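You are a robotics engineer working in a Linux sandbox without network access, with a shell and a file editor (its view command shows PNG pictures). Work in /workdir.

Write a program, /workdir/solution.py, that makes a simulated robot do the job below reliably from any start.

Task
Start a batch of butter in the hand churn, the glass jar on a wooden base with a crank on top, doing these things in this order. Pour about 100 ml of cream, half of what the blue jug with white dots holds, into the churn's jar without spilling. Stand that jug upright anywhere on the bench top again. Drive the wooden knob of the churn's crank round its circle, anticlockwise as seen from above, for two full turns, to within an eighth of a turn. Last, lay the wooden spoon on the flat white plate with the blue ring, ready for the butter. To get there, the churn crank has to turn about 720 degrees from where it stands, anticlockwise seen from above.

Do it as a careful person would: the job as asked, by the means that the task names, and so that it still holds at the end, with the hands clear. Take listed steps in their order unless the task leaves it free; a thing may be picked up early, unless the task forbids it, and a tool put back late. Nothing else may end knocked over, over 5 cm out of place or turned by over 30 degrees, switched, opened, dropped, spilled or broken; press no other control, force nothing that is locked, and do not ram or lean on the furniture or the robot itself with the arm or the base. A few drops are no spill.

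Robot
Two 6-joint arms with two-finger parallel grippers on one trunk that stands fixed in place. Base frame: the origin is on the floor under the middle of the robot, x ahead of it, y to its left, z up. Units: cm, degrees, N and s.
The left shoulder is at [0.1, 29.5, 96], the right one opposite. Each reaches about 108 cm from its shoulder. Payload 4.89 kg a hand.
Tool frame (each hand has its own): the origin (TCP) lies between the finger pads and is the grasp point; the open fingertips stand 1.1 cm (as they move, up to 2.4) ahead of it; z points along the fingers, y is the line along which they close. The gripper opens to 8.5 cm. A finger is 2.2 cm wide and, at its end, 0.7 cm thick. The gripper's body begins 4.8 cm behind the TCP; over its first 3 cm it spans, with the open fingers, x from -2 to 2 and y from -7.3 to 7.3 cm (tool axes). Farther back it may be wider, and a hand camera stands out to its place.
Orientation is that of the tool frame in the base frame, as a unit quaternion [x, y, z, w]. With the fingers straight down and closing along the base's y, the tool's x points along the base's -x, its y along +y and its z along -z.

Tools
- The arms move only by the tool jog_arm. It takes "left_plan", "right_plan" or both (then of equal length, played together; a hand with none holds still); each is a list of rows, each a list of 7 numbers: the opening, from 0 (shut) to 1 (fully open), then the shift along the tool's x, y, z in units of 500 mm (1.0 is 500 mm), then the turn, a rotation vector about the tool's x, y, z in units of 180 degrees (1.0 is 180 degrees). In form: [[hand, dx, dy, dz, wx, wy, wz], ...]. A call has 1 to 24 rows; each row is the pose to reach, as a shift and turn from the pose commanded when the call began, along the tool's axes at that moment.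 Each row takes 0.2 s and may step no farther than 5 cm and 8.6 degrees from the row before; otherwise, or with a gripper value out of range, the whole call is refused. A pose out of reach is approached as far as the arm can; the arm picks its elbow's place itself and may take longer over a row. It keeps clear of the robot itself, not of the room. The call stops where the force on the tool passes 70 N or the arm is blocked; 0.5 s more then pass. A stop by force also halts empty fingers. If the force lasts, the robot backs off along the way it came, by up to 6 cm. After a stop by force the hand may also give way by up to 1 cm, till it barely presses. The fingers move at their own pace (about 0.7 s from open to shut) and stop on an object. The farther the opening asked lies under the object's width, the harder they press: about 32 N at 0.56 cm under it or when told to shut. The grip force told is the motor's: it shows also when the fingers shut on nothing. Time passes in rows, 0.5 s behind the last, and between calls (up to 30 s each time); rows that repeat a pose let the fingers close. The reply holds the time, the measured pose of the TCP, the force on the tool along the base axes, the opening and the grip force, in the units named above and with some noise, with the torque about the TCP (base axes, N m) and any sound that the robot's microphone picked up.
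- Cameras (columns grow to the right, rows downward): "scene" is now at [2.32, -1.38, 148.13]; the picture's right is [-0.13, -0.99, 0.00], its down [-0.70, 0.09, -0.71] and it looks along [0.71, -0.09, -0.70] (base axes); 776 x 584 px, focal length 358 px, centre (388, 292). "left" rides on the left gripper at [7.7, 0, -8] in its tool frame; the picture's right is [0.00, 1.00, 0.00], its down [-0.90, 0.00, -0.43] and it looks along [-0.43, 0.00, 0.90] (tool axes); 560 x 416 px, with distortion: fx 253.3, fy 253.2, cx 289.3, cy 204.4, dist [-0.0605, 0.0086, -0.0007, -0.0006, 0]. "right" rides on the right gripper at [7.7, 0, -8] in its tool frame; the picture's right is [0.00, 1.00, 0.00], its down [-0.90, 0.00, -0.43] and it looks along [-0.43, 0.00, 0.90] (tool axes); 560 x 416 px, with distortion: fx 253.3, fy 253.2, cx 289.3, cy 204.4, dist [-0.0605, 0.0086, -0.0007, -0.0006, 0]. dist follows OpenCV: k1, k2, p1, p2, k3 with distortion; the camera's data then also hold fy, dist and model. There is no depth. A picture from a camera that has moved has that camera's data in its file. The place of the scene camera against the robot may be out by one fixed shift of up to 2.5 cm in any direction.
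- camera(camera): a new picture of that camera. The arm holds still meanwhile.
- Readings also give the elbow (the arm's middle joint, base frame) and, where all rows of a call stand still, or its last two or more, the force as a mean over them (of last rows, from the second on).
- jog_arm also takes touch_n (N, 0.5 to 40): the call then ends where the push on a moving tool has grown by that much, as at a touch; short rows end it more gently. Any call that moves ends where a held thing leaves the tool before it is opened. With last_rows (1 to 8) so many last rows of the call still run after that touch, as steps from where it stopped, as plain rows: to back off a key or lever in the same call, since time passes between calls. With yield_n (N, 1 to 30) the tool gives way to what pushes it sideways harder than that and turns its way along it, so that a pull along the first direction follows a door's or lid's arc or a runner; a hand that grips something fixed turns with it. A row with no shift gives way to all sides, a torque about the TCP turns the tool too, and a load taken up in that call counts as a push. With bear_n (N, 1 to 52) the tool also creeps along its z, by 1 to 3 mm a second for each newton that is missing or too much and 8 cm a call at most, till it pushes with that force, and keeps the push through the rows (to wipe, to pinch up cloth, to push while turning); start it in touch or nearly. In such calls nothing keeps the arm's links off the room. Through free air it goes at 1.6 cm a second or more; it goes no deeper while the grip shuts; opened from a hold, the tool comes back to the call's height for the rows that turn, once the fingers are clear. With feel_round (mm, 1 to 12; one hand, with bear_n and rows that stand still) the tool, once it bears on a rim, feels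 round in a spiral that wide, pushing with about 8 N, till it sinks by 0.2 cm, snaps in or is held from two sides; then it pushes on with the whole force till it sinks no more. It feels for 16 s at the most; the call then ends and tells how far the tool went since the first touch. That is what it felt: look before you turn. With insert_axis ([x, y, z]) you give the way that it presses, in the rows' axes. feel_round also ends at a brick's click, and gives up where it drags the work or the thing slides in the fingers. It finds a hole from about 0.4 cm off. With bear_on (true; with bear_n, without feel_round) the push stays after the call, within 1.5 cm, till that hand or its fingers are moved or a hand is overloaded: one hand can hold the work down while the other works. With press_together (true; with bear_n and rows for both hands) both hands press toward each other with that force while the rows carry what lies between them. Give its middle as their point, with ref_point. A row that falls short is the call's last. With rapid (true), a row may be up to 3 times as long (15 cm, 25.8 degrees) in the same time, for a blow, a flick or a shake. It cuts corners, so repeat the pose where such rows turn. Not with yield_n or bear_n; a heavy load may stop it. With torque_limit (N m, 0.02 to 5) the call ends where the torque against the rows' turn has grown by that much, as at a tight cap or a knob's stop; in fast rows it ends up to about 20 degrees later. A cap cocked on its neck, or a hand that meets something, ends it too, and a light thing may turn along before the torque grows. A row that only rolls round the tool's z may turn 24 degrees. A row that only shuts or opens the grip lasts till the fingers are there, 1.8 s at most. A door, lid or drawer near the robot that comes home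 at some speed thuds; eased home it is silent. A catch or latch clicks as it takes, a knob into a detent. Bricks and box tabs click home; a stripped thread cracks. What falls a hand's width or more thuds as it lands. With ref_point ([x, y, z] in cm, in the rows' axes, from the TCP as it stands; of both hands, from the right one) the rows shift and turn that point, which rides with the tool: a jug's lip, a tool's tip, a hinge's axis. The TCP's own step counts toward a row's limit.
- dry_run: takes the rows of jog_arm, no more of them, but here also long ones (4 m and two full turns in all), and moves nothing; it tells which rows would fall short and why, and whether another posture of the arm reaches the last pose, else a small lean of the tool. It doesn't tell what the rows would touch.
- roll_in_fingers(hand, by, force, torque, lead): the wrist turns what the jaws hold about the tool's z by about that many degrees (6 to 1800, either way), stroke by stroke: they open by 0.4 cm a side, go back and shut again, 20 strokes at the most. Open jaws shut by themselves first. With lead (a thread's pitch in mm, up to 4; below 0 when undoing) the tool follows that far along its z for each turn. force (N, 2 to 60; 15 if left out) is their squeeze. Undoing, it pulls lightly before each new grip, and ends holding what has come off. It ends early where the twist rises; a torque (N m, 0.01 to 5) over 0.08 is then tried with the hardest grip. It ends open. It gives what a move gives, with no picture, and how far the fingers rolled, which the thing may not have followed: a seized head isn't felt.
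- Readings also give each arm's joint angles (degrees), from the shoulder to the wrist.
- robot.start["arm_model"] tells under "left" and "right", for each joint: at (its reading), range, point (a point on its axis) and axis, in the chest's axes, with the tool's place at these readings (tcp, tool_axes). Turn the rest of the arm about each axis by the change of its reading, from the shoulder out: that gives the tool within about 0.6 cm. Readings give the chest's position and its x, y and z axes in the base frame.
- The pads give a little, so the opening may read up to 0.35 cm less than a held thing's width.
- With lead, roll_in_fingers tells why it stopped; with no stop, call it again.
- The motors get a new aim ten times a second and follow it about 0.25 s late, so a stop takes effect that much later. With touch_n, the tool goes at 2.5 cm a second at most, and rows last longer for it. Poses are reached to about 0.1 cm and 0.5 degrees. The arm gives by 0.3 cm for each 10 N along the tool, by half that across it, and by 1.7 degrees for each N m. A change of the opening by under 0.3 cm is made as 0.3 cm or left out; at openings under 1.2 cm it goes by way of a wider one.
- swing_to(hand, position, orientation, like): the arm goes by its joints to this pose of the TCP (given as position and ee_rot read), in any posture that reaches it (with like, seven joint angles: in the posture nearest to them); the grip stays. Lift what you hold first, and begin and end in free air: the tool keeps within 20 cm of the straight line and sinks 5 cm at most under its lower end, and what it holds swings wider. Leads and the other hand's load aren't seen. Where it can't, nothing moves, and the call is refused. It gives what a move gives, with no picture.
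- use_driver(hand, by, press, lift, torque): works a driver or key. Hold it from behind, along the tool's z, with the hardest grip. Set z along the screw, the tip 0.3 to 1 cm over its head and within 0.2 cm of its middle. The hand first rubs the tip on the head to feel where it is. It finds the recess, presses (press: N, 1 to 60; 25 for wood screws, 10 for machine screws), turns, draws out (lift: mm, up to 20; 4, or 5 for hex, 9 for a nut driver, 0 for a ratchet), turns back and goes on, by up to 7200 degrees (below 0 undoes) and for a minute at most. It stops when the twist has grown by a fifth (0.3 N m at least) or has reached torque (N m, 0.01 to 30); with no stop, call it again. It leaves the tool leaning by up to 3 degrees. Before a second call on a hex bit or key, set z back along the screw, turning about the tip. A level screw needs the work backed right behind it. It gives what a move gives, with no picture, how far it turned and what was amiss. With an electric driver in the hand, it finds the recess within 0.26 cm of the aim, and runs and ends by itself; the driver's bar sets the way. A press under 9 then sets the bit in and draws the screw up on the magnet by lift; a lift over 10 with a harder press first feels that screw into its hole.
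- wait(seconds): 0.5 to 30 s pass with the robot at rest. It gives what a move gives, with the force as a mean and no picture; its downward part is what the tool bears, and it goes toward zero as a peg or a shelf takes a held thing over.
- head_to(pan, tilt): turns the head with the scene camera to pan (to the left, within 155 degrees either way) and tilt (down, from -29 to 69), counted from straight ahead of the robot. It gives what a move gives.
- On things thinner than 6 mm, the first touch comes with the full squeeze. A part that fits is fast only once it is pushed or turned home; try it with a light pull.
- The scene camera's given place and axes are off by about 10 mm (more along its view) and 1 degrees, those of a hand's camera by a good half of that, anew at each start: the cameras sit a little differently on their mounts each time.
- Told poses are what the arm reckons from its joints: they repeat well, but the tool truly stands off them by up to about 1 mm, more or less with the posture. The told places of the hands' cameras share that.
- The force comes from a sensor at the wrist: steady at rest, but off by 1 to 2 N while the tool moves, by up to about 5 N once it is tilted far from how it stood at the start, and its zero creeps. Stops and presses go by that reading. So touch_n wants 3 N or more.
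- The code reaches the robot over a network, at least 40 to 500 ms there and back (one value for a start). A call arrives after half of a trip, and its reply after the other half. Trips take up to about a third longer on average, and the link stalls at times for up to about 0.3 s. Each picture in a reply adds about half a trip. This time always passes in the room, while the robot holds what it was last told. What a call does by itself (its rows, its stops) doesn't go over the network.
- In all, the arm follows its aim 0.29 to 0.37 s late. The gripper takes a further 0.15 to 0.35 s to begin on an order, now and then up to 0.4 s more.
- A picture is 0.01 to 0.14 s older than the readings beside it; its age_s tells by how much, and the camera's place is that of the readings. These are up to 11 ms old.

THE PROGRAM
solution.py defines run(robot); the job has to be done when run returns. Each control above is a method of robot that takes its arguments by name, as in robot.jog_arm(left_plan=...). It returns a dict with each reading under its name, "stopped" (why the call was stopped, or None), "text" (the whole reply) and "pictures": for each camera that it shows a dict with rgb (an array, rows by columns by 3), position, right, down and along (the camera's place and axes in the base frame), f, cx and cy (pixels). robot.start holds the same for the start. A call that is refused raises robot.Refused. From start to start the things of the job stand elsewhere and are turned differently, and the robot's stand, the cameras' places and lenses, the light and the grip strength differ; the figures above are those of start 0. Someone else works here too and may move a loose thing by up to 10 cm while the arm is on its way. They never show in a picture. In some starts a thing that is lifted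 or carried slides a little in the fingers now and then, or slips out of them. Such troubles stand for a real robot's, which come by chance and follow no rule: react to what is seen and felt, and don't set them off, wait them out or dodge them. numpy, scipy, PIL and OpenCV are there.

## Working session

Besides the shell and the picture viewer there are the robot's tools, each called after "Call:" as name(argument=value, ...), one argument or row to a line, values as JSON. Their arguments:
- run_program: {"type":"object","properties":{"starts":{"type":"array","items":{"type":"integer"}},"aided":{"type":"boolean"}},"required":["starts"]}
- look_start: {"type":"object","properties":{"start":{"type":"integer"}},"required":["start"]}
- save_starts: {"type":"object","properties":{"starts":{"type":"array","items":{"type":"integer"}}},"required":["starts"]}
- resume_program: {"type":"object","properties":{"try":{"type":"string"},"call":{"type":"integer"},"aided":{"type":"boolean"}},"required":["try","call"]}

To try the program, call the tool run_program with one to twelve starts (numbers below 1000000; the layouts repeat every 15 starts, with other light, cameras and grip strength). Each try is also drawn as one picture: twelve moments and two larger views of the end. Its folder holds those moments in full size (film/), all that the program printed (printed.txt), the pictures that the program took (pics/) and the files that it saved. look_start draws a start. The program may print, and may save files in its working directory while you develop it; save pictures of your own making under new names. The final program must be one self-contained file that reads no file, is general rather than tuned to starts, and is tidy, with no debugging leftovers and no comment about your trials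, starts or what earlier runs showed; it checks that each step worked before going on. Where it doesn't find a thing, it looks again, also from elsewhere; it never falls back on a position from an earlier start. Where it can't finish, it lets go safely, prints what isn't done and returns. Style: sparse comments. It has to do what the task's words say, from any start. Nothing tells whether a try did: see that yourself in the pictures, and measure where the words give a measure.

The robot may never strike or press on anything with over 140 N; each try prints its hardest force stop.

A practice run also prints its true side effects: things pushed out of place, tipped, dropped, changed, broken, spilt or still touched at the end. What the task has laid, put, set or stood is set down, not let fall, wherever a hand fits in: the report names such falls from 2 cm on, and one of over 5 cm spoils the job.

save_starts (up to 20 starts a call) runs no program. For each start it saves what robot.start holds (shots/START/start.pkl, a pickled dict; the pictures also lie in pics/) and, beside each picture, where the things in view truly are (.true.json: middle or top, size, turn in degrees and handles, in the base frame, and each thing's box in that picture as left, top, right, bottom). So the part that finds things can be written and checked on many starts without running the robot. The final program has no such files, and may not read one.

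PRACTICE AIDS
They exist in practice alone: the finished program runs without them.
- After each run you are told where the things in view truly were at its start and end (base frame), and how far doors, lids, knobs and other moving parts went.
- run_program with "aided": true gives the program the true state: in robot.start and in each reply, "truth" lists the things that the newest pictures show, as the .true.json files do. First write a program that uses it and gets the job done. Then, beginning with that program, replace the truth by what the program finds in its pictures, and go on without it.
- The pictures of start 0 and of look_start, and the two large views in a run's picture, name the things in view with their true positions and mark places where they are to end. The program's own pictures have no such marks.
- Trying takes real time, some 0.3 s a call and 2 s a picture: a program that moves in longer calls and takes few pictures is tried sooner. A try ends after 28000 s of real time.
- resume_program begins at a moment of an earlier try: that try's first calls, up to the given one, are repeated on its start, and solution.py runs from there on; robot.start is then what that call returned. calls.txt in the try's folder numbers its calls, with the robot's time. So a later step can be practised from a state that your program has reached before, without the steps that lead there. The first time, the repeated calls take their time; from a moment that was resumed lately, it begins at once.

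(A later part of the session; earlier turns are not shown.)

View /workdir/v/a.png

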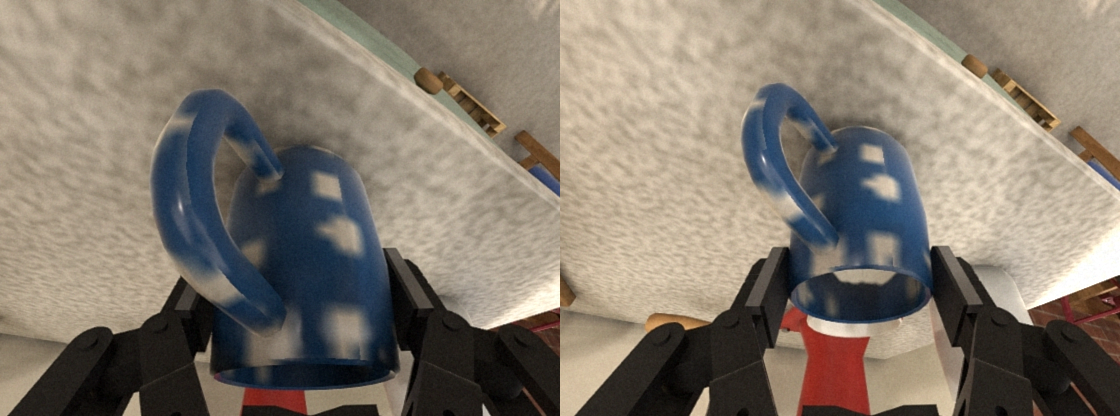

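```bash
cd /workdir && ls && cat build.sh && wc -l base.py cam.py world.py see.py arm.py pour.py plans.py job.py spy.py && cat job.py
```

```text
arm.py
base.py
build.sh
cal.py
cam.py
dev.py
ex1.py
ex2.py
ex3.py
ex4.py
ex5.py
job.py
kin1.py
log.txt
mont.py
mounts.pkl
pics
plans.py
pour.py
pr.sh
rep.py
res.pkl
runs
see.py
shots
solution.py
spy.py
start0
t.py
t2.py
t3.py
v
world.py
#!/bin/sh
cd /workdir
if [ "$1" = final ]; then cat base.py cam.py world.py see.py arm.py pour.py plans.py job.py | grep -v '#DBG' > solution.py
else cat base.py cam.py world.py see.py arm.py pour.py plans.py job.py spy.py $1 > solution.py; fi
python -c "import solution"
  100 base.py
  140 cam.py
   67 world.py
  233 see.py
  181 arm.py
  139 pour.py
  104 plans.py
  480 job.py
   50 spy.py
 1494 total


SURE = {"churn": 0.25, "jug": 0.15, "plate": 0.15, "spoon": 0.4}
WANTED_ML, ML_SLACK, TURNS = 100.0, 14.0, 2
LAG = 7.8  # Cream is slow: degrees of tilt beyond the one at which it would come to rest.


class Job:
    def __init__(self, robot):
        self.robot = robot
        self.left, self.right = self.arms = Arm(robot, "left"), Arm(robot, "right")
        self.room = None
        self.hold = self.tracker = None
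        self.wet = False

    # Finding things

    def calibrate(self, arm):
        view, best = View(self.robot.start["pictures"][arm.side]), 0.5
        for _ in range(3):
            mount, share = find_mount(view, arm.p, arm.R, arm.width)
            if share > best:
                arm.mount, best = mount, share
            if share > 0.75:
                break
            arm.opening = 1.0
            arm.shift([-3, np.sign(arm.shoulder[1]) * 5, 0])
            view = arm.look()
        print('mount', arm.mount, best)  #DBG
        return view.place(arm.mount)

    def scene(self):
        return View(self.robot.camera(camera="scene")["pictures"]["scene"])

    def wide_views(self):
        """Ever other views of the whole bench, from in front of it."""
        for y, azimuth, pan in ((45, -25, 0), (25, 0, 20), (38, -5, -20)):
            for arm in self.arms:
                s = np.sign(arm.shoulder[1])
                station = np.array([42, s * y, 128, s * azimuth, 75.0])
                arm.go(self.room, station) if self.room else arm.move(station)
            self.robot.head_to(pan=pan, tilt=45)
            yield [arm.look() for arm in self.arms] + [self.scene()]

    def best_of(self, name, views, z=BENCH_Z):
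        allowed = np.ones(GRID.shape[:2], bool)
        last = None
        if self.room:
            x = self.room.local(GRID)[..., 0]
            allowed, last = (x > EDGE_X - 4) & (x < WALL_X - 3), self.room.loose.get(name, [None])[0]
        found = [locate(name, view, z, allowed, last) for view in views]
        # The head's camera, the last of three, is the least exact.
        sure, at, angle = found[int(np.argmax([f[0] * w for f, w in zip(found, (1, 1, 0.5))]))]
        print('  see', name, np.round([f[0] for f in found], 2), at, angle, TRUTH(name, at, angle))  #DBG
        return (at, angle) if sure > SURE[name] else None

    def note(self, name, *views):
        """Take down where these views show a loose thing; tell whether they do."""
        loose, z = self.room.loose, BENCH_Z
        found = self.best_of(name, views)
        if found and name == "spoon" and "plate" in loose:
            z += PLATE_H * plate_under(*found, loose["plate"][0])
            found = self.best_of(name, views, z) if z > BENCH_Z else found
        if found:
            at, angle = found
            if name == "jug":
                angle = loose["jug"][1] if "jug" in loose else handle_of(views[0], at)
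            loose[name] = np.r_[at[:2], z], angle
        return bool(found)

    def search(self, name):
        if not any(self.note(name, *views) for views in self.wide_views()):
            raise Failed(f"the {name} is nowhere to be seen")

    def close_views(self, arm, target, elevation, distance, count=3):
        """Views of target from ever other sides."""
        for station in islice(arm.viewpoints(self.room, target, elevation, distance), count):
            if arm.go(self.room, station):
                yield arm.look()

    def inspect(self, arm, name, height, elevation, distance):
        """Look closely at a loose thing, wherever it now is, and return that view."""
        for _ in range(4):
            target = self.room.loose[name][0] + height * UP
            view = next((v for v in self.close_views(arm, target, elevation, distance) if self.note(name, v)), None)
            if view is None:
                self.search(name)
            elif np.linalg.norm((self.room.loose[name][0] - target)[:2]) < 4:
                return view
        raise Failed(f"no close view of the {name} was to be had")

    def survey(self):
        views = [self.calibrate(arm) for arm in self.arms] + [View(self.robot.start["pictures"]["scene"])]
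        for views in chain([views], self.wide_views()):
            found = self.best_of("churn", views)
            if found:
                break
        else:
            raise Failed("the churn is nowhere to be seen")
        self.room = Room(np.r_[found[0][:2], BENCH_Z], found[1])
        for name in ("jug", "plate", "spoon"):
            if not self.note(name, *views):
                self.search(name)
        self.park(self.right)
        self.measure_churn()

    def measure_churn(self):
        room = self.room
        for view in self.close_views(self.left, room.foot + 15 * UP, 42, 36, 4):
            found = self.best_of("churn", [view])
            if found:
                room.foot, room.axes = np.r_[found[0][:2], BENCH_Z], turn(UP, found[1])
                if self.read_crank(view):
                    return
        raise Failed("the churn and its crank could not be made out")

    def read_crank(self, view):
        angle, share = crank_of(view, self.room)
        print('  crank', angle, share, TRUTH('crank', None, angle))  #DBG
        if share > 0.55:
            self.room.crank = angle
        return share > 0.55

    def park(self, arm):
        s = np.sign(arm.shoulder[1])
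        return arm.go(self.room, np.array([38, s * 46, 125, -s * 15, 80.0]))

    # The cream

    def gauge(self):
        """The ml in the jug, which must stand upright on the bench."""
        for elevation in (66, 60, 72):
            view = self.inspect(self.left, "jug", 7.5, elevation, 23)
            at = self.room.loose["jug"][0]
            self.room.loose["jug"] = at, handle_of(view, at)
            level = level_of(view, at)
            print('  level', level, level and volume(level), TRUTH('jug', *self.room.loose["jug"]))  #DBG
            if level:
                return volume(level)
        raise Failed("the jug does not stand upright with cream in it")

    def reach_for_jug(self, station):
        """Bring the open fingers round the jug, looking on the way; None if it isn't where it was."""
        arm, room = self.left, self.room
        planned = room.loose["jug"][0]
        if not arm.go(room, station + 12 * way_in(station)):
            return None
        for back in (6, 0):
            if not self.note("jug", arm.look()) or np.linalg.norm(room.loose["jug"][0] - planned) > 1.2:
                return None
            station = grasp_at(room.loose["jug"][0], *station[3:])
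            if not arm.move(station + back * way_in(station), step=1.0, touch_n=7):
                return None
        return station

    def take_jug(self, steepest):
        """Grip the jug and lift it; tell whether that worked."""
        arm, room = self.left, self.room
        planned = plan_jug(arm, room, steepest)
        if planned is None:
            raise Failed("the jug stands where it cannot be gripped for pouring")
        station = self.reach_for_jug(planned)
        if station is None:
            return False
        arm.grip(0)
        if not self.has_jug():
            arm.grip(1)
            return False
        self.hold = hold_of(station, *room.loose["jug"])
        self.tracker, arm.load = Tracker(arm.look(), arm.p, arm.R, self.hold), jug_load(self.hold)
        print('  gripped', arm.width, arm.force, self.hold, TRUTH('hold', arm, self.hold))  #DBG
        arm.shift(1.5 * UP, step=0.6) and arm.shift(2 * UP, step=1)
        return True

    def has_jug(self):
        return self.left.opening == 0 and abs(self.left.width - 2 * JUG_R) < 1.0

    def let_go_of_jug(self):
        arm = self.left
        if self.has_jug():
            arm.grip(1)
        self.hold, arm.load = None, arm.load[:0]
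        rise, way = BENCH_Z + JUG_H + 8 - arm.p[2], way_in(arm.station())
        if rise > 0:
            arm.move(arm.station() + rise * way / way[2], step=2)
        if arm.opening < 1:
            arm.grip(1)

    def check_hold(self):
        """Follow what the jug has slid in the fingers; tell whether that is worth a new plan."""
        arm = self.left
        if not self.has_jug():
            raise Slipped("the jug slipped out of the fingers")
        hold, agreement = self.tracker.follow(arm.look(), arm.p, arm.R)
        print('  hold', arm.width, self.tracker.x, round(agreement, 2), TRUTH('hold', arm, hold))  #DBG
        if agreement < 0.6 or same_hold(hold, self.hold):
            return False
        self.hold, arm.load = hold, jug_load(hold)
        return True

    def carry_jug(self, station):
        return self.left.go(self.room, station, ("jug",), step=2.2, swing=5.0)

    def tilt_jug(self, hold, plan, goal):
        arm = self.left
        tilt = np.degrees(np.arccos(np.clip((arm.R @ under(0, hold[0]).T)[2, 2], -1, 1)))
        share = paced(abs(goal - tilt) / 4.5 + 0.1)[0]
        return arm.play(*pour_path(hold, *plan, tilt + (goal - tilt) * share / share[-1]))

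    def tip_jug(self, onset, steepest):
        """Pour over the jar up to the steepest tilt, unless the jug sits too badly in the fingers for it."""
        arm, ready = self.left, max(onset - 14, 4)
        self.check_hold()
        for _ in range(5):
            hold = self.hold
            plan = plan_pour(arm, self.room, hold, steepest)[1]
            if plan is None or not self.tracker.firm():
                return
            print('  pour', plan, onset, steepest)  #DBG
            arrived = self.carry_jug(np.r_[pour_path(hold, *plan, np.zeros(1))[0][0], plan[1], hold[0]])
            if self.check_hold() or not arrived:
                continue
            tilted = self.tilt_jug(hold, plan, ready)
            steady = not self.check_hold() and tilted
            if steady:
                tilts = np.r_[np.linspace(ready, steepest, 13)[1:], np.full(7, steepest), steepest - np.cumsum([4, 7, 7, 7, 7])]
                arm.play(*pour_path(hold, *plan, np.maximum(tilts, 0)))
                self.wet = True
                arm.look()  #DBG
            self.tilt_jug(hold, plan, 0) or self.tilt_jug(hold, plan, 0)
            if steady:
                return

    def stand_jug(self):
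        """Set the jug down where it stood, or else near there, by touch."""
        arm, room = self.left, self.room
        self.check_hold()
        at, handle = room.loose["jug"]
        for spot, station in islice(stands(arm, room, self.hold, at, handle - self.hold[2]), 5):
            arrived = self.carry_jug(station + [0, 0, 3, 0, 0])
            if self.check_hold() and arrived:
                station = stand_at(self.hold, spot, station[3])
                arm.move(station + [0, 0, 2.5, 0, 0], step=1, swing=3)
            if not arrived:
                continue
            arm.move(station + [0, 0, 1.2, 0, 0], step=0.6, touch_n=5) and arm.move(station - [0, 0, 1.5, 0, 0], step=0.25, touch_n=5)
            print('  stood', arm.stopped, arm.p - station[:3], arm.force)  #DBG
            touched = bool(arm.stopped)
            self.check_hold()
            if touched and arm.p[2] < stand_at(self.hold, spot, station[3])[2] + 0.9:
                room.loose["jug"] = spot, station[3] + self.hold[2]
                return
            arm.shift(3 * UP, step=1)
        raise Failed("no place was found to stand the jug on")

    def pour_once(self, onset, steepest):
        try:
            if self.take_jug(steepest):
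                self.tip_jug(onset, steepest)
                self.stand_jug()
        except Slipped as trouble:
            print(trouble)
        self.let_go_of_jug()

    def gauge_drained(self, wanted):
        """The ml left after a pour; the film on the jug's wall hides the level until it has run down."""
        for _ in range(2):
            self.robot.wait(seconds=12)
            left = self.gauge()
            if left < wanted + ML_SLACK:
                break
        return left

    def pour_cream(self):
        full = left = self.gauge()
        keep = full - (WANTED_ML + full / 2) / 2
        steepest = tilt_for(keep) + LAG
        for _ in range(9):
            self.wet = False
            self.pour_once(tilt_for(left), steepest)
            if not self.wet:
                self.gauge()
                continue
            before, left = left, self.gauge_drained(keep)
            print(f"{full - left:.0f} ml of {full:.0f} ml poured")
            if left < keep + ML_SLACK:
                return
            if before - left < 8:
                steepest += 3
        raise Failed("too little cream was poured")

    # The crank

    def find_knob(self):
        for view in self.close_views(self.left, self.room.foot + 26 * UP, 22, 30, 4):
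            if self.read_crank(view):
                return
        raise Failed("the crank's knob could not be made out")

    def take_knob(self):
        """Grip the knob lightly; return the hand's (azimuth, pitch), or None."""
        arm, room = self.left, self.room
        aim = plan_crank(arm, room)
        if aim is None:
            raise Failed("the crank's circle is out of reach")
        station = crank_path(room, *aim, room.crank)[0]
        if not arm.go(room, station + 11 * straight_back(station)) or not self.read_crank(arm.look()):
            return None
        station = crank_path(room, *aim, room.crank)[0]
        if arm.move(station + 4 * straight_back(station), step=2) and arm.move(station, step=1, touch_n=7):
            arm.grip((2 * KNOB_R - 0.25) / 8.5)
            print('  knob', aim, arm.width, arm.force, arm.p - station[:3])  #DBG
            if self.has_knob():
                return aim
        self.let_go_of_knob()
        return None

    def has_knob(self):
        return -0.12 < self.left.width - 2 * KNOB_R < 0.6

    def let_go_of_knob(self):
        arm = self.left
        arm.grip(1)
        arm.move(arm.station() + 8 * straight_back(arm.station()), step=2)

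    def drive(self, aim, degrees):
        """Carry the gripped knob round; return how far the hand went."""
        arm, room = self.left, self.room
        legs = int(np.ceil(abs(degrees) / 150))
        base, done = None, 0.0
        for k in range(legs):
            s = paced(abs(degrees) / legs / 9)[0]
            P, R = poses(crank_path(room, *aim, room.crank + (k + s / s[-1]) * degrees / legs))
            arm.play(P, R, base, touch_n=30)
            base = P[-1], R[-1]
            done += wrap(bearing(arm.p - room.foot) - room.crank - done)
            print('  leg', round(done), arm.width, arm.force, arm.p - P[-1], TRUTH('crank', None, room.crank + done))  #DBG
            if arm.stopped or np.linalg.norm(arm.p - P[-1]) > 1 or not self.has_knob():
                break
        return done

    def turn_crank(self):
        room = self.room
        self.find_knob()
        start, done = room.crank, 0.0
        for _ in range(10):
            aim = self.take_knob()
            done += wrap(room.crank - start - done)
            if aim is not None:
                done += self.drive(aim, 360 * TURNS - done)
                room.crank = start + done
                self.let_go_of_knob()
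            self.find_knob()
            done += wrap(room.crank - start - done)
            print(f"crank turned by {done:.0f} degrees")
            if abs(done - 360 * TURNS) < 20:
                return
        raise Failed("the crank did not go round far enough")

    # The spoon

    def reach_for_spoon(self, arm, along, pinch):
        """Bring the fingers down either side of the handle, looking on the way; tell whether it was still there."""
        room = self.room
        planned = room.loose["spoon"]
        arm.opening = SPOON_GAP / 8.5
        if not arm.go(room, pinch + [0, 0, 12, 0, 0]):
            return False
        for height, pace in ((4.0, {"step": 2.5}), (1.0, {"step": 1, "touch_n": 6})):
            if not self.note("spoon", arm.look()):
                return False
            at, angle = room.loose["spoon"]
            if np.linalg.norm(at - planned[0]) > 3 or abs(wrap(angle - planned[1])) > 8:
                return False
            aimed = pinch_at(arm, at + along * heading(angle), pinch[3] + wrap(angle - planned[1]), pinch[4])
            if not arm.move(aimed + [0, 0, height, 0, 0], **pace):
                return False
        arm.move(aimed - [0, 0, 1.2, 0, 0], step=0.2, touch_n=4)
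        print('  touch', arm.stopped, arm.p - aimed[:3], arm.force)  #DBG
        if arm.stopped:
            arm.shift(0.12 * UP)
        return True

    def take_spoon(self, arm, along, pinch):
        """Pinch the spoon's handle and lift it; return the pinch, or None."""
        if not self.reach_for_spoon(arm, along, pinch):
            return None
        at, angle = self.room.loose["spoon"]
        pinch = arm.station()
        arm.grip(0)
        print('  pinched', arm.width, arm.force)  #DBG
        if has_spoon(arm):
            arm.load = spoon_load(pinch, at, angle)
            if arm.shift((BENCH_Z + CARRY - at[2]) * UP, step=1) and has_spoon(arm):
                return pinch
        return None

    def put_spoon(self, arm, pinch):
        """Lay the held spoon across the middle of the plate, by touch."""
        room = self.room
        for _ in range(4):
            plate = room.loose["plate"][0]
            station = plan_lay(arm, room, pinch, plate + PLATE_H * UP)[1]
            if station is None or not arm.go(room, station + [0, 0, CARRY - PLATE_H, 0, 0], ("spoon", "plate"), step=3, swing=6):
                return
            seen = self.note("plate", arm.look())
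            if not seen and not self.note("plate", self.scene()):
                return
            if np.linalg.norm(room.loose["plate"][0] - plate) < (1.2 if seen else 5):
                break
        arm.move(station - [0, 0, 2.4, 0, 0], step=0.25, touch_n=3.5)
        print('  laid', arm.stopped, arm.p - station[:3], arm.force)  #DBG
        arm.grip(SPOON_GAP / 8.5)

    def free_spoon(self, arm):
        """Leave the spoon, putting it down first if it is still held."""
        if len(arm.load):
            middle, end = carried(arm.load[[8, -1]], arm.p[None], arm.R[None])[0]
            self.room.loose["spoon"] = np.r_[middle[:2], BENCH_Z], bearing(end - middle)
            if has_spoon(arm):
                arm.shift((BENCH_Z + 1 - arm.p[2]) * UP, step=0.4, touch_n=4)
                arm.grip(SPOON_GAP / 8.5)
        elif has_spoon(arm):
            arm.grip(SPOON_GAP / 8.5)
        arm.load = arm.load[:0]
        arm.shift(max(BENCH_Z + 12 - arm.p[2], 1) * UP, step=2.5)
        arm.grip(1)

    def lay_spoon(self):
        room, arm = self.room, self.left
        for attempt in range(12):
            view = self.inspect(arm, "spoon", 0.5, 62, 36)
            for name in ("plate", "jug", "spoon"):
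                self.note(name, view)
            off = np.linalg.norm((room.loose["spoon"][0] - room.loose["plate"][0])[:2])
            print(f"spoon {off:.1f} cm from the middle of the plate")
            if attempt and off < 3:
                return
            plan = plan_spoon(self.arms, room, room.loose["plate"][0] + PLATE_H * UP)
            if plan is None:
                raise Failed("the spoon cannot be brought to the plate")
            print('  spoon plan', plan[0].side, plan[1:])  #DBG
            if plan[0] is not arm:
                self.park(arm)
            arm = plan[0]
            pinch = self.take_spoon(*plan)
            if pinch is not None:
                self.put_spoon(arm, pinch)
            self.free_spoon(arm)
        raise Failed("the spoon did not come to lie on the plate")

    def clear_hands(self):
        if self.hold and self.has_jug():
            try:
                self.stand_jug()
            except Failed:
                if self.has_jug():
                    self.left.shift(-30 * UP, step=0.4, touch_n=5)
            self.let_go_of_jug()
        for arm in self.arms:
            if len(arm.load):
                self.free_spoon(arm)
            if self.room:
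                self.park(arm)


def run(robot):
    robot = SPY(robot)  #DBG
    job = Job(robot)
    steps = [("finding the things", job.survey), ("pouring the cream and standing the jug", job.pour_cream),
             ("turning the crank", job.turn_crank), ("laying the spoon on the plate", job.lay_spoon)]
    steps = PICK(job, steps)  #DBG
    try:
        while steps:
            steps[0][1]()
            steps.pop(0)
            print('time', robot.now)  #DBG
    except (Failed, robot.Refused) as trouble:
        print(f"Stopped: {trouble}. Not done: {'; '.join(name for name, _ in steps)}.")
    job.clear_hands()
```

```bash
cd /workdir && cat base.py cam.py world.py
```

```text
import copy
from itertools import chain, islice

import numpy as np
import cv2
from scipy.spatial.transform import Rotation as Rot

UP = np.array([0.0, 0.0, 1.0])


def unit(v):
    v = np.asarray(v, float)
    return v / np.linalg.norm(v, axis=-1, keepdims=True)


def heading(deg):
    a = np.radians(deg)
    return np.stack([np.cos(a), np.sin(a), 0.0 * a], -1)


def bearing(v):
    return np.degrees(np.arctan2(v[..., 1], v[..., 0]))


def wrap(deg):
    return (deg + 180) % 360 - 180


def turn(axis, deg):
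    return Rot.from_rotvec(unit(axis) * np.radians(deg)[..., None]).as_matrix()


def lathe(z, r, count=36):
    """Points on a round, upright body with radius r at height z."""
    ring = heading(np.arange(count) * 360 / count)
    return (np.reshape(r, (-1, 1, 1)) * ring + np.reshape(z, (-1, 1, 1)) * UP).reshape(-1, 3)


def under(azimuth, pitch):
    """Tool axes for fingers that point along azimuth and pitch degrees down, with the camera below."""
    h, a = heading(azimuth), np.radians(pitch)[..., None]
    x, z = -h * np.sin(a) - UP * np.cos(a), h * np.cos(a) - UP * np.sin(a)
    return np.stack([x, np.cross(z, x), z], -1)


class Chain:
    """Closed-form kinematics of one arm. The right arm is the left one mirrored."""

    JOINTS = [0, 1, 3, 4, 5, 6]

    def __init__(self, model, chest):
        point = np.array(model["point"], float)[self.JOINTS]
        axis = unit(np.array(model["axis"], float)[self.JOINTS])
        self.range = np.array(model["range"], float)[self.JOINTS]
        self.mirror = np.array([1, np.sign(point[0, 1]), 1])
        self.base = (point[0] + chest) * self.mirror

        def across(v):
            return np.linalg.norm(v - axis[1] * (v @ axis[1]))

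        self.upper, self.fore = across(point[2] - point[1]), across(point[3] - point[2])
        self.side = abs((point[4] - point[0]) @ axis[1])
        self.drop = abs((model["tcp"] - point[4]) @ axis[4])
        self.hand = abs((model["tcp"] - point[4]) @ axis[5])

    def solve(self, p, R):
        """Joint angles, spare reach in cm, and points along the arm."""
        m = self.mirror
        p, R = np.reshape(p, (-1, 3)) * m, np.reshape(R, (-1, 3, 3)) * np.outer(m, m)
        hub = p - self.hand * R[:, :, 2]
        d = hub - self.base
        far = np.maximum(np.hypot(d[:, 0], d[:, 1]), self.side + 1)
        plane = bearing(d) + np.degrees(np.arcsin(self.side / far))
        out, left = heading(plane), heading(plane + 90)
        xl, yl, zl = np.einsum("ni,nij->jn", left, R)
        q5 = np.arccos(np.clip(-zl, -1, 1))
        q6 = np.arctan2(-xl, yl)
        a = np.arctan2(-np.sum(out * R[:, :, 2], 1), -R[:, 2, 2])
        link = out * np.cos(a)[:, None] - UP * np.sin(a)[:, None]
        knee = hub - self.drop * link
        u, w = np.sum((knee - self.base) * out, 1), knee[:, 2] - self.base[2]
        span = np.hypot(u, w)
        q3 = np.arccos(np.clip((span ** 2 - self.upper ** 2 - self.fore ** 2) / (2 * self.upper * self.fore), -1, 1))
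        q2 = np.arctan2(u, w) - np.arctan2(self.fore * np.sin(q3), self.upper + self.fore * np.cos(q3))
        q = np.degrees(np.c_[-np.radians(plane), q2, q3, q2 + q3 - a, q5, q6])
        middle = self.range.mean(1)
        q = wrap(q - middle) + middle
        elbow = self.base + self.upper * (out * np.sin(q2)[:, None] + UP * np.cos(q2)[:, None])
        inner = knee + self.side * left
        points = [hub - 2 * R[:, :, 2], hub + 2 * link, knee - 2 * link, knee + 6 * left]
        points += [inner + (elbow - inner) * t for t in (0, 0.2, 0.4, 0.6)]
        return q, self.upper + self.fore - span, np.stack(points, 1) * m

    def ease(self, p, R):
        """Per pose, how far it is from the reach, a joint's stop or a wrist singularity, in about cm."""
        q, spare, points = self.solve(p, R)
        stop = np.minimum(q - self.range[:, 0], self.range[:, 1] - q)
        stop[:, 2] = self.range[2, 1] - q[:, 2]
        bend = 90 - np.abs(q[:, 4] - 90)
        return np.minimum(spare - 0.3, np.minimum(stop.min(1) - 2, bend - 12) / 4), q, points


class View:
    """A picture with its camera; mount is the camera's offset in its own axes (cm, degrees)."""

    def __init__(self, pic, mount=np.zeros(6)):
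        self.rgb = cv2.GaussianBlur(np.asarray(pic["rgb"])[:, :, :3].astype(np.float32), (0, 0), 0.7)
        self.told = np.array(pic["position"], float), np.array([pic["right"], pic["down"], pic["along"]], float)
        self.K = np.array([[pic["f"], 0, pic["cx"]], [0, pic.get("fy", pic["f"]), pic["cy"]], [0, 0, 1.0]])
        self.dist = np.array(pic.get("dist", np.zeros(5)), float)
        self.place(mount)
        self.charts = {}
        log = np.log(self.rgb + 12)
        self.light = log.mean(2)
        self.red = log[:, :, 0] - log[:, :, 2]
        tint = self.red - np.median(self.red[self.light > np.median(self.light)])
        self.wood, self.blue = np.clip((tint - 0.15) / 0.3, 0, 1), np.clip((-tint - 0.3) / 0.3, 0, 1)

    def place(self, mount):
        c, R = self.told
        self.c, self.R = c + mount[:3] @ R, Rot.from_rotvec(np.radians(mount[3:])).as_matrix() @ R
        return self

    def within(self, origin, axes=np.eye(3)):
        """The same view, in the frame of a thing."""
        other = copy.copy(self)
        other.c, other.R = (self.c - origin) @ axes, self.R @ axes
        return other

    def project(self, P):
        X = (np.asarray(P, float) - self.c) @ self.R.T
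        z = np.maximum(X[..., 2], 1e-3)
        x, y = X[..., 0] / z, X[..., 1] / z
        k1, k2, p1, p2, k3 = self.dist
        r2 = np.minimum(x * x + y * y, 3.0)
        g = 1 + r2 * (k1 + r2 * (k2 + r2 * k3))
        u = x * g + 2 * p1 * x * y + p2 * (r2 + 2 * x * x)
        v = y * g + p1 * (r2 + 2 * y * y) + 2 * p2 * x * y
        return np.stack([self.K[0, 0] * u + self.K[0, 2], self.K[1, 1] * v + self.K[1, 2]], -1)

    def rays(self, uv):
        n = cv2.undistortPoints(np.asarray(uv, float).reshape(-1, 1, 2), self.K, self.dist).reshape(-1, 2)
        return unit(np.c_[n, np.ones(len(n))] @ self.R)

    def onto(self, uv, z):
        d = self.rays(uv)
        return self.c + d * ((z - self.c[2]) / d[:, 2])[:, None]

    def normals(self, P, along, out):
        """Pixels of edge points, and the edge's normals in the picture, on the side of out."""
        uv = self.project(P)
        n = unit((self.project(P + 0.01 * along) - uv)[..., ::-1] * [1, -1] + 1e-12)
        return uv, n * np.sign(np.sum(n * (self.project(P + 0.01 * out) - uv), -1))[..., None]

    def silhouette(self, points, count):
        """Pixels round the outline of a convex body, and their outward normals."""
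        uv = self.project(points)
        hull = uv[cv2.convexHull(uv.astype(np.float32), returnPoints=False)[:, 0]]
        middle = uv.mean(0)
        a = np.arctan2(*(hull - middle).T)
        at = np.arange(count)[:, None] * 2 * np.pi / count + [-0.02, 0, 0.02]
        edge = np.stack([np.interp(at, a, hull[:, k], period=2 * np.pi) for k in (0, 1)], -1)
        return edge[:, 1], unit((edge[:, 2] - edge[:, 0])[:, ::-1] * [-1, 1] + 1e-12)

    def arc(self, z, r, middle, span, count, sign):
        """Pixels and normals of a level arc round the origin; middle 0 is the side near the camera."""
        h = heading(bearing(self.c) + middle + np.linspace(-span, span, count))
        return self.normals(r * h + UP * z, np.cross(UP, h), sign * h)


def sample(image, uv, outside=np.nan):
    flat = np.clip(uv, -9, 5000).astype(np.float32).reshape(-1, 2)
    size = len(flat)
    flat = np.resize(flat, (size // 1000 + 1, 1000, 2))
    got = cv2.remap(image, flat, None, cv2.INTER_LINEAR, borderMode=cv2.BORDER_CONSTANT, borderValue=(outside,) * 4)
    return got.reshape(-1, *image.shape[2:])[:size].reshape(uv.shape[:-1] + image.shape[2:])


def seek(image, uv, n, reach, least):
    """Along each normal, the offset of the steepest rise of the image, and whether there is one."""
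    s = np.arange(-reach - 1.5, reach + 1.6, 0.5)
    line = sample(image, uv[:, None] + n[:, None] * s[:, None])
    rise = np.nan_to_num(line[:, 4:] - line[:, :-4], nan=-1.0)
    s = s[2:-2]
    k = np.argmax(rise[:, 1:-1] * (1 - 0.3 * (s[1:-1] / reach) ** 2), 1) + 1
    a, b, c = (rise[np.arange(len(k)), k + j] for j in (-1, 0, 1))
    shift = np.clip(0.5 * (c - a) / np.maximum(2 * b - a - c, 1e-6), -1, 1)
    return s[k] + 0.5 * shift, b > least


def fit_edges(outline, x, spread, reaches, least):
    """Fit the parameters x, good to about spread, of outline(x): a list of (image, pixels, normals).

    Returns them with the share of the outline that lies on an edge.
    """
    first = x = np.array(x, float)
    for reach in reaches:
        parts = outline(x)
        offset, ok = (np.concatenate(f) for f in zip(*(seek(*part, reach, least) for part in parts)))
        uv, n = (np.concatenate([part[k] for part in parts]) for k in (1, 2))
        nudged = [np.concatenate([part[1] for part in outline(x + 0.02 * d)]) for d in np.diag(spread)]
        J = np.sum((np.array(nudged) - uv) * n, -1).T / 0.02
        step, scale = np.zeros(len(x)), float(reach)
        for _ in range(10):
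            w = ok / (1 + ((offset - J @ step) / scale) ** 2)
            step = np.linalg.solve(J.T * w @ J + 0.25 * np.eye(len(x)), J.T * w @ offset + 0.25 * (first - x) / spread)
            scale = max(0.5, reach / 5, 0.7 * scale)
        x = x + step * spread
    return x, np.mean(ok & (np.abs(offset - J @ step) < max(1.0, reach / 2)))


def segment(a, b, out, count):
    a, b = np.array(a, float), np.array(b, float)
    t = (np.arange(count)[:, None] + 0.5) / count
    return np.stack([a + (b - a) * t, np.tile(unit(b - a), (count, 1)), np.tile(out, (count, 1))])


def finger_edges(width):
    """Edges of the fingers' pads in the tool frame: points, directions, and the way to the brighter side."""
    w = width / 2
    one = np.concatenate([
        segment((1.23, w + 0.06, -0.4), (1.23, w + 0.06, -3.1), (0, 1, 0), 12),
        segment((1.21, w + 0.6, 0.5), (1.21, w + 0.6, -1.8), (0, -1, 0), 10),
        segment((1.09, w + 0.07, 0.86), (1.09, w + 0.19, 0.86), (0, 0, 1), 4),
        segment((0.61, w - 0.05, 1.04), (-0.69, w - 0.05, 1.04), (0, 0, 1), 8),
        segment((-0.95, w - 0.05, 0.9), (-0.95, w - 0.05, -1.5), (-1, 0, 0), 12)], 1)
    return np.concatenate([one, one * [1, -1, 1]], 1)


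def find_mount(view, p, R, width):
    """How a hand's camera sits on its mount, from where it sees the open fingers; and how well they fit."""
    P, along, out = finger_edges(width) @ R.T
    P += p
    uv, n = view.place(np.zeros(6)).normals(P, along, out)
    steps = np.arange(-1.5, 1.51, 0.1)
    shifts = np.stack(np.meshgrid(steps, steps, np.arange(-2.1, 2.11, 0.3)), -1).reshape(-1, 3)
    at = view.project(P - (shifts @ view.R)[:, None])
    score = np.clip(sample(view.light, at + 2 * n, 0) - sample(view.light, at - 2 * n, 0), -0.4, 0.4).mean(1)
    return fit_edges(lambda x: [(view.light, *view.place(x).normals(P, along, out))],
                     np.r_[shifts[score.argmax()], 0, 0, 0], np.array([1, 1, 1, 0.2, 0.2, 0.3]), (5, 2, 2), 0.1)


# Sizes of the things, in cm.
BENCH_Z = 80.0
JUG_H, JUG_R, RIM_R, JUG_WALL = 9.0, 3.4, 3.1, 0.27
JUG_FLOOR, ML_PER_CM = 0.7, 38.5
JAR_R, JAR_TOP = 8.5, 16.8
CRANK_R, KNOB_R, KNOB_Z = 8.5, 1.3, 29.0
PLATE_R, PLATE_H = 11.0, 2.4

# What is screwed to the bench or belongs to the separator, from the foot of the churn's axis.
RODS = np.array([
    [0, 0, 5, 0, 0, 22, 0.5], [-0.8, 0, 21.4, 11, 0, 21.4, 1.5], [10.5, 0, 0, 10.5, 0, 21.4, 1.7],
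    [0, 0, 23, 0, 0, 24.4, 1.8], [-7.5, 10, 0.8, -7.5, -10, 0.8, 1.3], [-7.5, 10, 0.8, 12, 10, 0.8, 1.3],
    [-7.5, -10, 0.8, 12, -10, 0.8, 1.3],
    [-2, 48, 0, -2, 48, 31, 7.5], [-2, 48, 39, -2, 48, 41, 12.5], [-8.5, 44.3, 28.6, -18.7, 40.8, 20.3, 1.3],
    [-7.8, 51.8, 25, -18.7, 55.9, 20.4, 1.5], [-9, 48, 32.3, -13, 52.6, 32.3, 2], [-2, 44, 18, -2, 33, 18, 2],
    [-2, 32.5, 18, -2, 32.5, 5.3, 1], [-2, 32, 5.3, -2, 24.5, 5.3, 1.3], [-8, 40.5, 0, 4, 40.5, 0, 2],
    [10, -38, 0, 14, -38, 58, 3.5], [-6, -37.8, 12, 2, -37.8, 14, 2], [-19, -83, 3, -25, -100, 3, 10]])
DRUMS = np.array([[0, 0, 8.9, JAR_TOP], [-19.7, 40.7, 4.7, 8], [-20, 56.5, 6.5, 13], [2, -37.9, 5.8, 17.5],
                  [5, -38, 8, 2], [3, -81, 20, 32]])
WALL_X, EDGE_X = 18.0, -36.0
EYE = np.array([7.7, 0, -8.0])


def tip(width):
    """How far the fingertips stand ahead of the TCP."""
    return 2.4 - 1.3 * (min(width, 8.5) / 8.5) ** 2.4


def hand_balls(width):
    """The gripper and its camera as balls (x, y, z, radius) in the tool frame."""
    w = width / 2
    half = [(x, w + 0.6, z + tip(width) - 1.1, 0.75) for x in (-0.55, 0.55) for z in (0.5, -0.5, -1.5)]
    half += [(x, w + 0.6, -3.3, 1.3) for x in (-0.8, 0.8)]
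    half += [(0, w + 2.4, -3.8, 1.6), (0, 0.5 * w + 4.3, -5.8, 1.7), (0, 5.8, -7.8, 1.7)]
    balls = half + [(x, -y, z, r) for x, y, z, r in half]
    balls += [(0, 0, -7.8, 3.1), (0, 0, -12, 4.2), (0, 0, -15.5, 4.2), (0, 0, -19, 4.4), (8.6, 0, -9.6, 2.6), (5.2, 0, -11.3, 1.5)]
    return np.array(balls)


def jug_balls(handle):
    """The upright jug as balls, from the middle of its rim."""
    ring = heading(np.arange(0, 360, 30.0))
    balls = [(*(ring[k] * (r - 0.7) + UP * z), 0.8) for r, z in ((RIM_R, -0.6), (3.2, -8.3)) for k in range(12)]
    balls += [(0, 0, z, JUG_R) for z in (-3.2, -4.5, -5.8)]
    loop = ((4.3, -1.4), (5.8, -1.2), (7.2, -1.7), (7.9, -3.0), (7.7, -4.6), (6.6, -5.8), (5.0, -6.4))
    return np.array(balls + [(*(heading(handle) * r + UP * z), 0.8) for r, z in loop])


def gaps(points, radii, rods, drums):
    """Distance of each ball from the nearest rod or standing drum."""
    x = points.reshape(-1, 3)
    a, d = rods[:, :3], rods[:, 3:6] - rods[:, :3]
    dd = np.maximum((d * d).sum(1), 1e-9)
    along = x @ d.T - (a * d).sum(1)
    t = np.clip(along / dd, 0, 1)
    square = (x * x).sum(1)[:, None] - 2 * x @ a.T + (a * a).sum(1) - 2 * t * along + t * t * dd
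    gap = (np.sqrt(np.maximum(square, 0)) - rods[:, 6]).min(1)
    for cx, cy, r, top in drums:
        side, over = np.hypot(x[:, 0] - cx, x[:, 1] - cy) - r, x[:, 2] - top
        gap = np.minimum(gap, np.hypot(np.maximum(side, 0), np.maximum(over, 0)) + np.minimum(np.maximum(side, over), 0))
    return gap.reshape(points.shape[:-1]) - radii


def carried(balls, p, R):
    return np.einsum("nij,kj->nki", R, balls[:, :3]) + p[:, None]
```

```bash
cd /workdir && cat see.py
```

```text
CELL = 0.4
GRID = np.stack(np.meshgrid(np.arange(30, 125, CELL), np.arange(-70, 75, CELL), 0.0, indexing="ij"), -1)[:, :, 0]
JUG_Z, JUG_RS = np.array([[0, 1, 2.5, 4.5, 6.5, 9], [2.96, 3.21, 3.36, 3.44, 3.38, RIM_R + 0.03]])
JUG = lathe(JUG_Z, JUG_RS)
JUG_LOOP = np.array([(4.3, 7.6), (5.8, 7.8), (7.2, 7.3), (7.9, 6.0), (7.7, 4.4), (6.6, 3.2), (5.0, 2.6)])
KNOB = lathe(KNOB_Z + np.linspace(-3.8, 3.2, 9), KNOB_R - 0.5 * (np.linspace(-3.8, 3.2, 9) / 3.5) ** 2, 24)
HUB = lathe([22.4, 25.4], [1.4, 1.4])
BOWL = lathe([0.35, 0.7], [1, 1]) * [2.9, 2.1, 1] + [10.1, 0, 0]
STEM = np.array([(x, y, z) for x in (-13, 7.5) for y in (-0.57, 0.57) for z in (0.05, 0.75)])


def ring(r, first=0, last=360):
    return r * heading(np.linspace(first, last, int(r * (last - first) / 25), endpoint=False))


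def match(view, image, z, *parts):
    """For each place on the bench, the weighted mean of the image at points around it, at height z."""
    key = id(image), z
    if key not in view.charts:
        view.charts[key] = image, sample(image, view.project(GRID + z * UP), 0)
    half = int(max(np.abs(points).max() for points, _ in parts) / CELL) + 2
    kernel = np.zeros((2 * half + 1,) * 2, np.float32)
    for points, weight in parts:
        np.add.at(kernel, tuple(np.round(points[:, :2] / CELL).astype(int).T + half), weight / len(points))
    return cv2.filter2D(view.charts[key][1], -1, kernel, borderType=cv2.BORDER_CONSTANT)


def dark_lines(image):
    return np.clip(cv2.morphologyEx(image, cv2.MORPH_BLACKHAT, np.ones((9, 9), np.uint8)) / 0.4, 0, 1)


def spot_churn(view, z):
    dark, front = dark_lines(view.light), np.array([(-7.8, y, 0) for y in np.r_[-10:-4:0.5, 4.5:10.5:0.5]])
    hoop = match(view, dark, z + 14.5, (ring(8.6), 1), (ring(7.2), -0.3), (ring(10), -0.3))
    board = match(view, view.wood, z + 1.8, (front, 1), (front - [3.5, 0, 0], -1))
    return [(0, np.sqrt(np.clip(hoop, 0, 1) * np.clip(board, 0, 1)))]


def spot_jug(view, z):
    disc = np.vstack([ring(r) for r in (1, 2, 2.8)])
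    body = sum(match(view, view.blue, z + h, (disc, 1)) for h in (1.5, 4.5, 7.5)) / 3
    return [(0, body - match(view, view.blue, z + 4.5, (ring(8), 1)))]


def spot_plate(view, z):
    line = dark_lines(view.light + view.red)
    return [(0, match(view, line, z + 1.8, (ring(9.7), 1), (np.vstack([ring(r) for r in (3, 6, 8.2)]), -1)))]


def spot_spoon(view, z):
    line = np.outer(np.arange(-12.6, 7, 0.4), [1, 0, 0])
    bowl = np.vstack([ring(r) for r in (1, 1.6)]) * [1.4, 1, 1] + [10.1, 0, 0]
    beside = np.vstack([line[:-2] + [0, 1.8, 0], line[:-2] - [0, 1.8, 0]])
    beyond = np.vstack([ring(3.1, -120, 120) * [1.3, 1, 1] + [10.1, 0, 0], line[:6] - [3, 0, 0]])
    parts = (line, 0.65), (bowl, 0.35), (beside, -0.9), (beyond, -0.4)
    return [(a, match(view, view.wood, z + 0.5, *[(p @ turn(UP, a).T, w) for p, w in parts])) for a in np.arange(0, 360, 4.0)]


def churn_edges(view):
    found = [(view.light, *view.arc(z, r, middle, span, count, sign)) for z, r, middle, span, count, sign in (
        (14, 8.65, 0, 65, 26, 1), (15, 8.55, 0, 65, 26, -1), (4, 8.65, 0, 55, 12, 1), (15, 8.6, 180, 55, 12, 1))]
    board = [segment((-8.6, -10, 0.1), (-8.6, 10, 0.1), (1, 0, 0), 20)]
    for s in (-1, 1):
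        z = 0.1 if s * view.c[1] > 11 else 1.7
        board.append(segment((-8, 10.9 * s, z), (-3, 10.9 * s, z), (0, -s, 0), 8))
    found.append((view.red, *view.normals(*np.concatenate(board, 1))))
    return found + [(view.light, *view.silhouette(HUB, 16))]


def jug_edges(view):
    return [(view.red, *view.silhouette(JUG, 60)), (view.red, *view.arc(JUG_H, RIM_R - JUG_WALL, 0, 55, 16, -1))]


def plate_edges(view):
    image = view.light
    return [(image, *view.arc(z, r, 0, 176, 45, sign)) for z, r, sign in ((1.63, 9.35, -1), (1.92, 10.0, 1))]


def spoon_edges(view):
    stem = [segment((-13, -0.3, 0.4), (-13, 0.3, 0.4), (1, 0, 0), 4)]
    for s in (-1, 1):
        z = 0.1 if s * view.c[1] > 0 else 0.7
        stem.append(segment((-12.5, 0.57 * s, z), (6.5, 0.57 * s, z), (0, -s, 0), 20))
    uv, n = view.silhouette(BOWL, 24)
    return [(view.red, *view.normals(*np.concatenate(stem, 1))), (view.red, uv, -n)]


def knob_edges(view):
    uv, n = view.silhouette(KNOB, 40)
    return [(view.red, uv, -n)]


KINDS = {"churn": (spot_churn, churn_edges), "jug": (spot_jug, jug_edges),
         "plate": (spot_plate, plate_edges), "spoon": (spot_spoon, spoon_edges)}


def reaches_for(view, at, error):
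    """Search ranges in pixels, from that many cm down."""
    first = np.clip(error * view.K[0, 0] / np.linalg.norm(view.c - at), 5, 40)
    return np.geomspace(first, max(2, first / 5), 4)


def refine(edges, views, at, angle, spread, error=1.2):
    """Place and turn of a thing from its edges in these views, and the share of the edges that were found."""
    def outline(x):
        return [e for view in views for e in edges(view.within(x[:3], turn(UP, x[3])))]

    x, share = fit_edges(outline, np.r_[at, angle], np.array(spread, float), reaches_for(views[0], at, error), 0.1)
    return x[:3], x[3], share


def locate(name, view, z, allowed, last=None):
    """The best place for a thing in one view: how sure it is, the place, the turn. last is where it was seen before."""
    spot, edges = KINDS[name]
    angle, score = max(spot(view, z), key=lambda s: s[1][allowed].max())
    starts = [(score[allowed].max(), GRID[allowed][np.argmax(score[allowed])], angle)]
    if last is not None and name != "spoon":
        starts.append((score[np.linalg.norm((GRID - last)[..., :2], axis=-1) < 1.5].max(initial=0), last * [1, 1, 0], 0))
    best = (0.0, None, None)
    for score, at, angle in starts:
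        if score > 0.1:
            at, angle, share = refine(edges, [view], at + z * UP, angle, (1.5, 1.5, 0.03, 3))
            best = max(best, (score * share, at, angle), key=lambda b: b[0])
    return best


def handle_of(view, at):
    """The way the jug's handle points, from a steep view."""
    view = view.within(at)
    angles = np.arange(0, 360, 3.0)
    loop = np.stack([np.interp(np.arange(0, 6.1, 0.25), np.arange(7), k) for k in JUG_LOOP.T], 1)
    uv = view.project(heading(angles)[:, None] * loop[:, :1] + UP * loop[:, 1:])
    body = np.zeros(view.blue.shape, np.float32)
    cv2.fillConvexPoly(body, cv2.convexHull(view.project(JUG * [1.1, 1.1, 1]).astype(np.int32)), 1)
    score = sample((view.blue - 0.08) * (1 - body), uv, 0).sum(1)
    score = sum(np.roll(score, k) for k in range(-2, 3))
    return angles[np.argmax(score)]


def level_of(view, at, most):
    """How high the cream stands over the jug's foot, from its edge on the far wall; None if it doesn't show."""
    view = view.within(at)
    levels = np.arange(0.6, most, 0.04)
    h = heading(bearing(view.c) + np.linspace(135, 225, 31))
    P = (np.interp(levels, JUG_Z, JUG_RS) - JUG_WALL - 0.06)[:, None, None] * h + levels[:, None, None] * UP
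    mouth = P + (view.c - P) * (JUG_H - P[..., 2:]) / (view.c[2] - P[..., 2:])
    seen = np.hypot(mouth[..., 0], mouth[..., 1]) < RIM_R - JUG_WALL - 0.15
    uv, n = view.normals(P, np.cross(UP, h), h)
    image = view.light + view.red
    step = np.sort(np.where(seen, sample(image, uv - 1.3 * n, 0) - sample(image, uv + 1.3 * n, 0), 0), 1)
    score = step[:, 4:24].mean(1)
    top = np.maximum(score - 0.8 * score.max(), 0) * (np.abs(levels - levels[score.argmax()]) < 0.5)
    print('  level score', score.max().round(2))  #DBG
    return top @ levels / top.sum() if score.max() > 0.08 else None


def crank_of(view, room):
    """The crank's angle, and the share of the knob's outline that was found there."""
    angles = np.arange(-180, 180, 1.0)
    centres = room.knob(angles)[:, None] + np.outer([-2, -1, 0, 1, 2], UP)
    side = unit(np.cross(centres - view.c, UP))

    def wood(points):
        return sample(view.wood, view.project(points), 0).mean(1)

    score = sum(wood(centres + s * 0.7 * side) - wood(centres + s * 1.9 * side) for s in (-1, 1))
    score += wood(centres[:, :1] - 1.2 * UP) + wood(centres[:, 4:] + 0.7 * UP) - wood(centres[:, 4:] + 2.2 * UP)
    first = angles[np.argmax(score)]
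    x, share = fit_edges(lambda x: knob_edges(view.within(room.knob(x[0]) + (x[1] - KNOB_Z) * UP)), [first, 0],
                         np.array([8, 0.3]), reaches_for(view, room.knob(first), 0.8), 0.1)
    return x[0], share


class Tracker:
    """Follows the jug in the fingers, against the picture taken when it was gripped."""

    BLURS = (10, 6, 3, 1.5)
    SPREAD = np.array([1, 0.3, 1, 2, 10, 6])

    def __init__(self, view, p, R, hold):
        self.hold, (pitch, rim, _) = hold, hold
        self.axes = under(0, pitch).T
        self.foot = rim - JUG_H * self.axes[:, 2]
        self.middle = -self.foot @ self.axes
        self.x, self.sure = np.zeros(6), True
        view = view.within(p, R).within(self.foot, self.axes)
        body = np.zeros(view.blue.shape, np.uint8)
        cv2.fillConvexPoly(body, cv2.convexHull(view.project(JUG).astype(np.int32)), 1)
        self.layers = []
        for blur in self.BLURS:
            step = int(blur / 2) + 2
            near = cv2.dilate(body, np.ones((int(2 * blur) + 15,) * 2, np.uint8))
            uv = np.argwhere(near[::step, ::step])[:, ::-1] * float(step)
            P = view.c + view.rays(uv)[:, None] * np.arange(2, 22, 0.1)[:, None]
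            out = np.maximum(np.hypot(P[..., 0], P[..., 1]) - np.interp(P[..., 2], JUG_Z, JUG_RS), np.abs(P[..., 2] - JUG_H / 2) - JUG_H / 2)
            P = P[np.arange(len(P)), np.argmin(np.maximum(out, 0), 1)]
            self.layers.append((P, sample(cv2.GaussianBlur(view.blue, (0, 0), blur), uv, 0)))

    def moved(self, P, x):
        return (P - self.middle) @ Rot.from_rotvec(np.radians(x[3:])).as_matrix().T + self.middle + x[:3]

    def firm(self):
        return self.sure and np.linalg.norm(self.x[:3]) < 1.4 and abs(self.x[4]) < 15

    def lowest(self, p, R):
        return (p + (self.foot + self.moved(JUG, self.x) @ self.axes.T) @ R.T)[:, 2].min()

    def fit(self, view, images, x):
        for image, (P, was) in zip(images, self.layers):
            def misfit(x):
                return sample(image, view.project(self.moved(P, x)), 0) - was

            for _ in range(8):
                r = misfit(x)
                J = np.array([misfit(x + d) - misfit(x - d) for d in np.diag(0.02 * self.SPREAD)]).T / 0.04
                w = 1 / (1 + (r / 0.15) ** 2)
                x = x - self.SPREAD * np.linalg.solve(J.T * w @ J + 2 * np.eye(6), J.T * w @ r + 2 * x / self.SPREAD)
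        return np.nan_to_num(np.corrcoef(was, was + misfit(x))[0, 1]), x

    def follow(self, view, p, R):
        """The hold as it now is, or as it was last seen."""
        view = view.within(p, R).within(self.foot, self.axes)
        images = [cv2.GaussianBlur(view.blue, (0, 0), blur) for blur in self.BLURS]
        best = self.fit(view, images, self.x)
        for slide in (1, 2, 3, 4) if best[0] < 0.7 else ():
            best = max(best, self.fit(view, images, self.x - [0, 0, slide, 0, 0, 0]), key=lambda b: b[0])
        self.sure = best[0] > 0.55
        self.agreement = best[0]  #DBG
        if self.sure:
            self.x = best[1]
        return self.hold[0] - self.x[4], self.foot + self.axes @ self.moved(JUG_H * UP, self.x), self.hold[2] + self.x[5]
```

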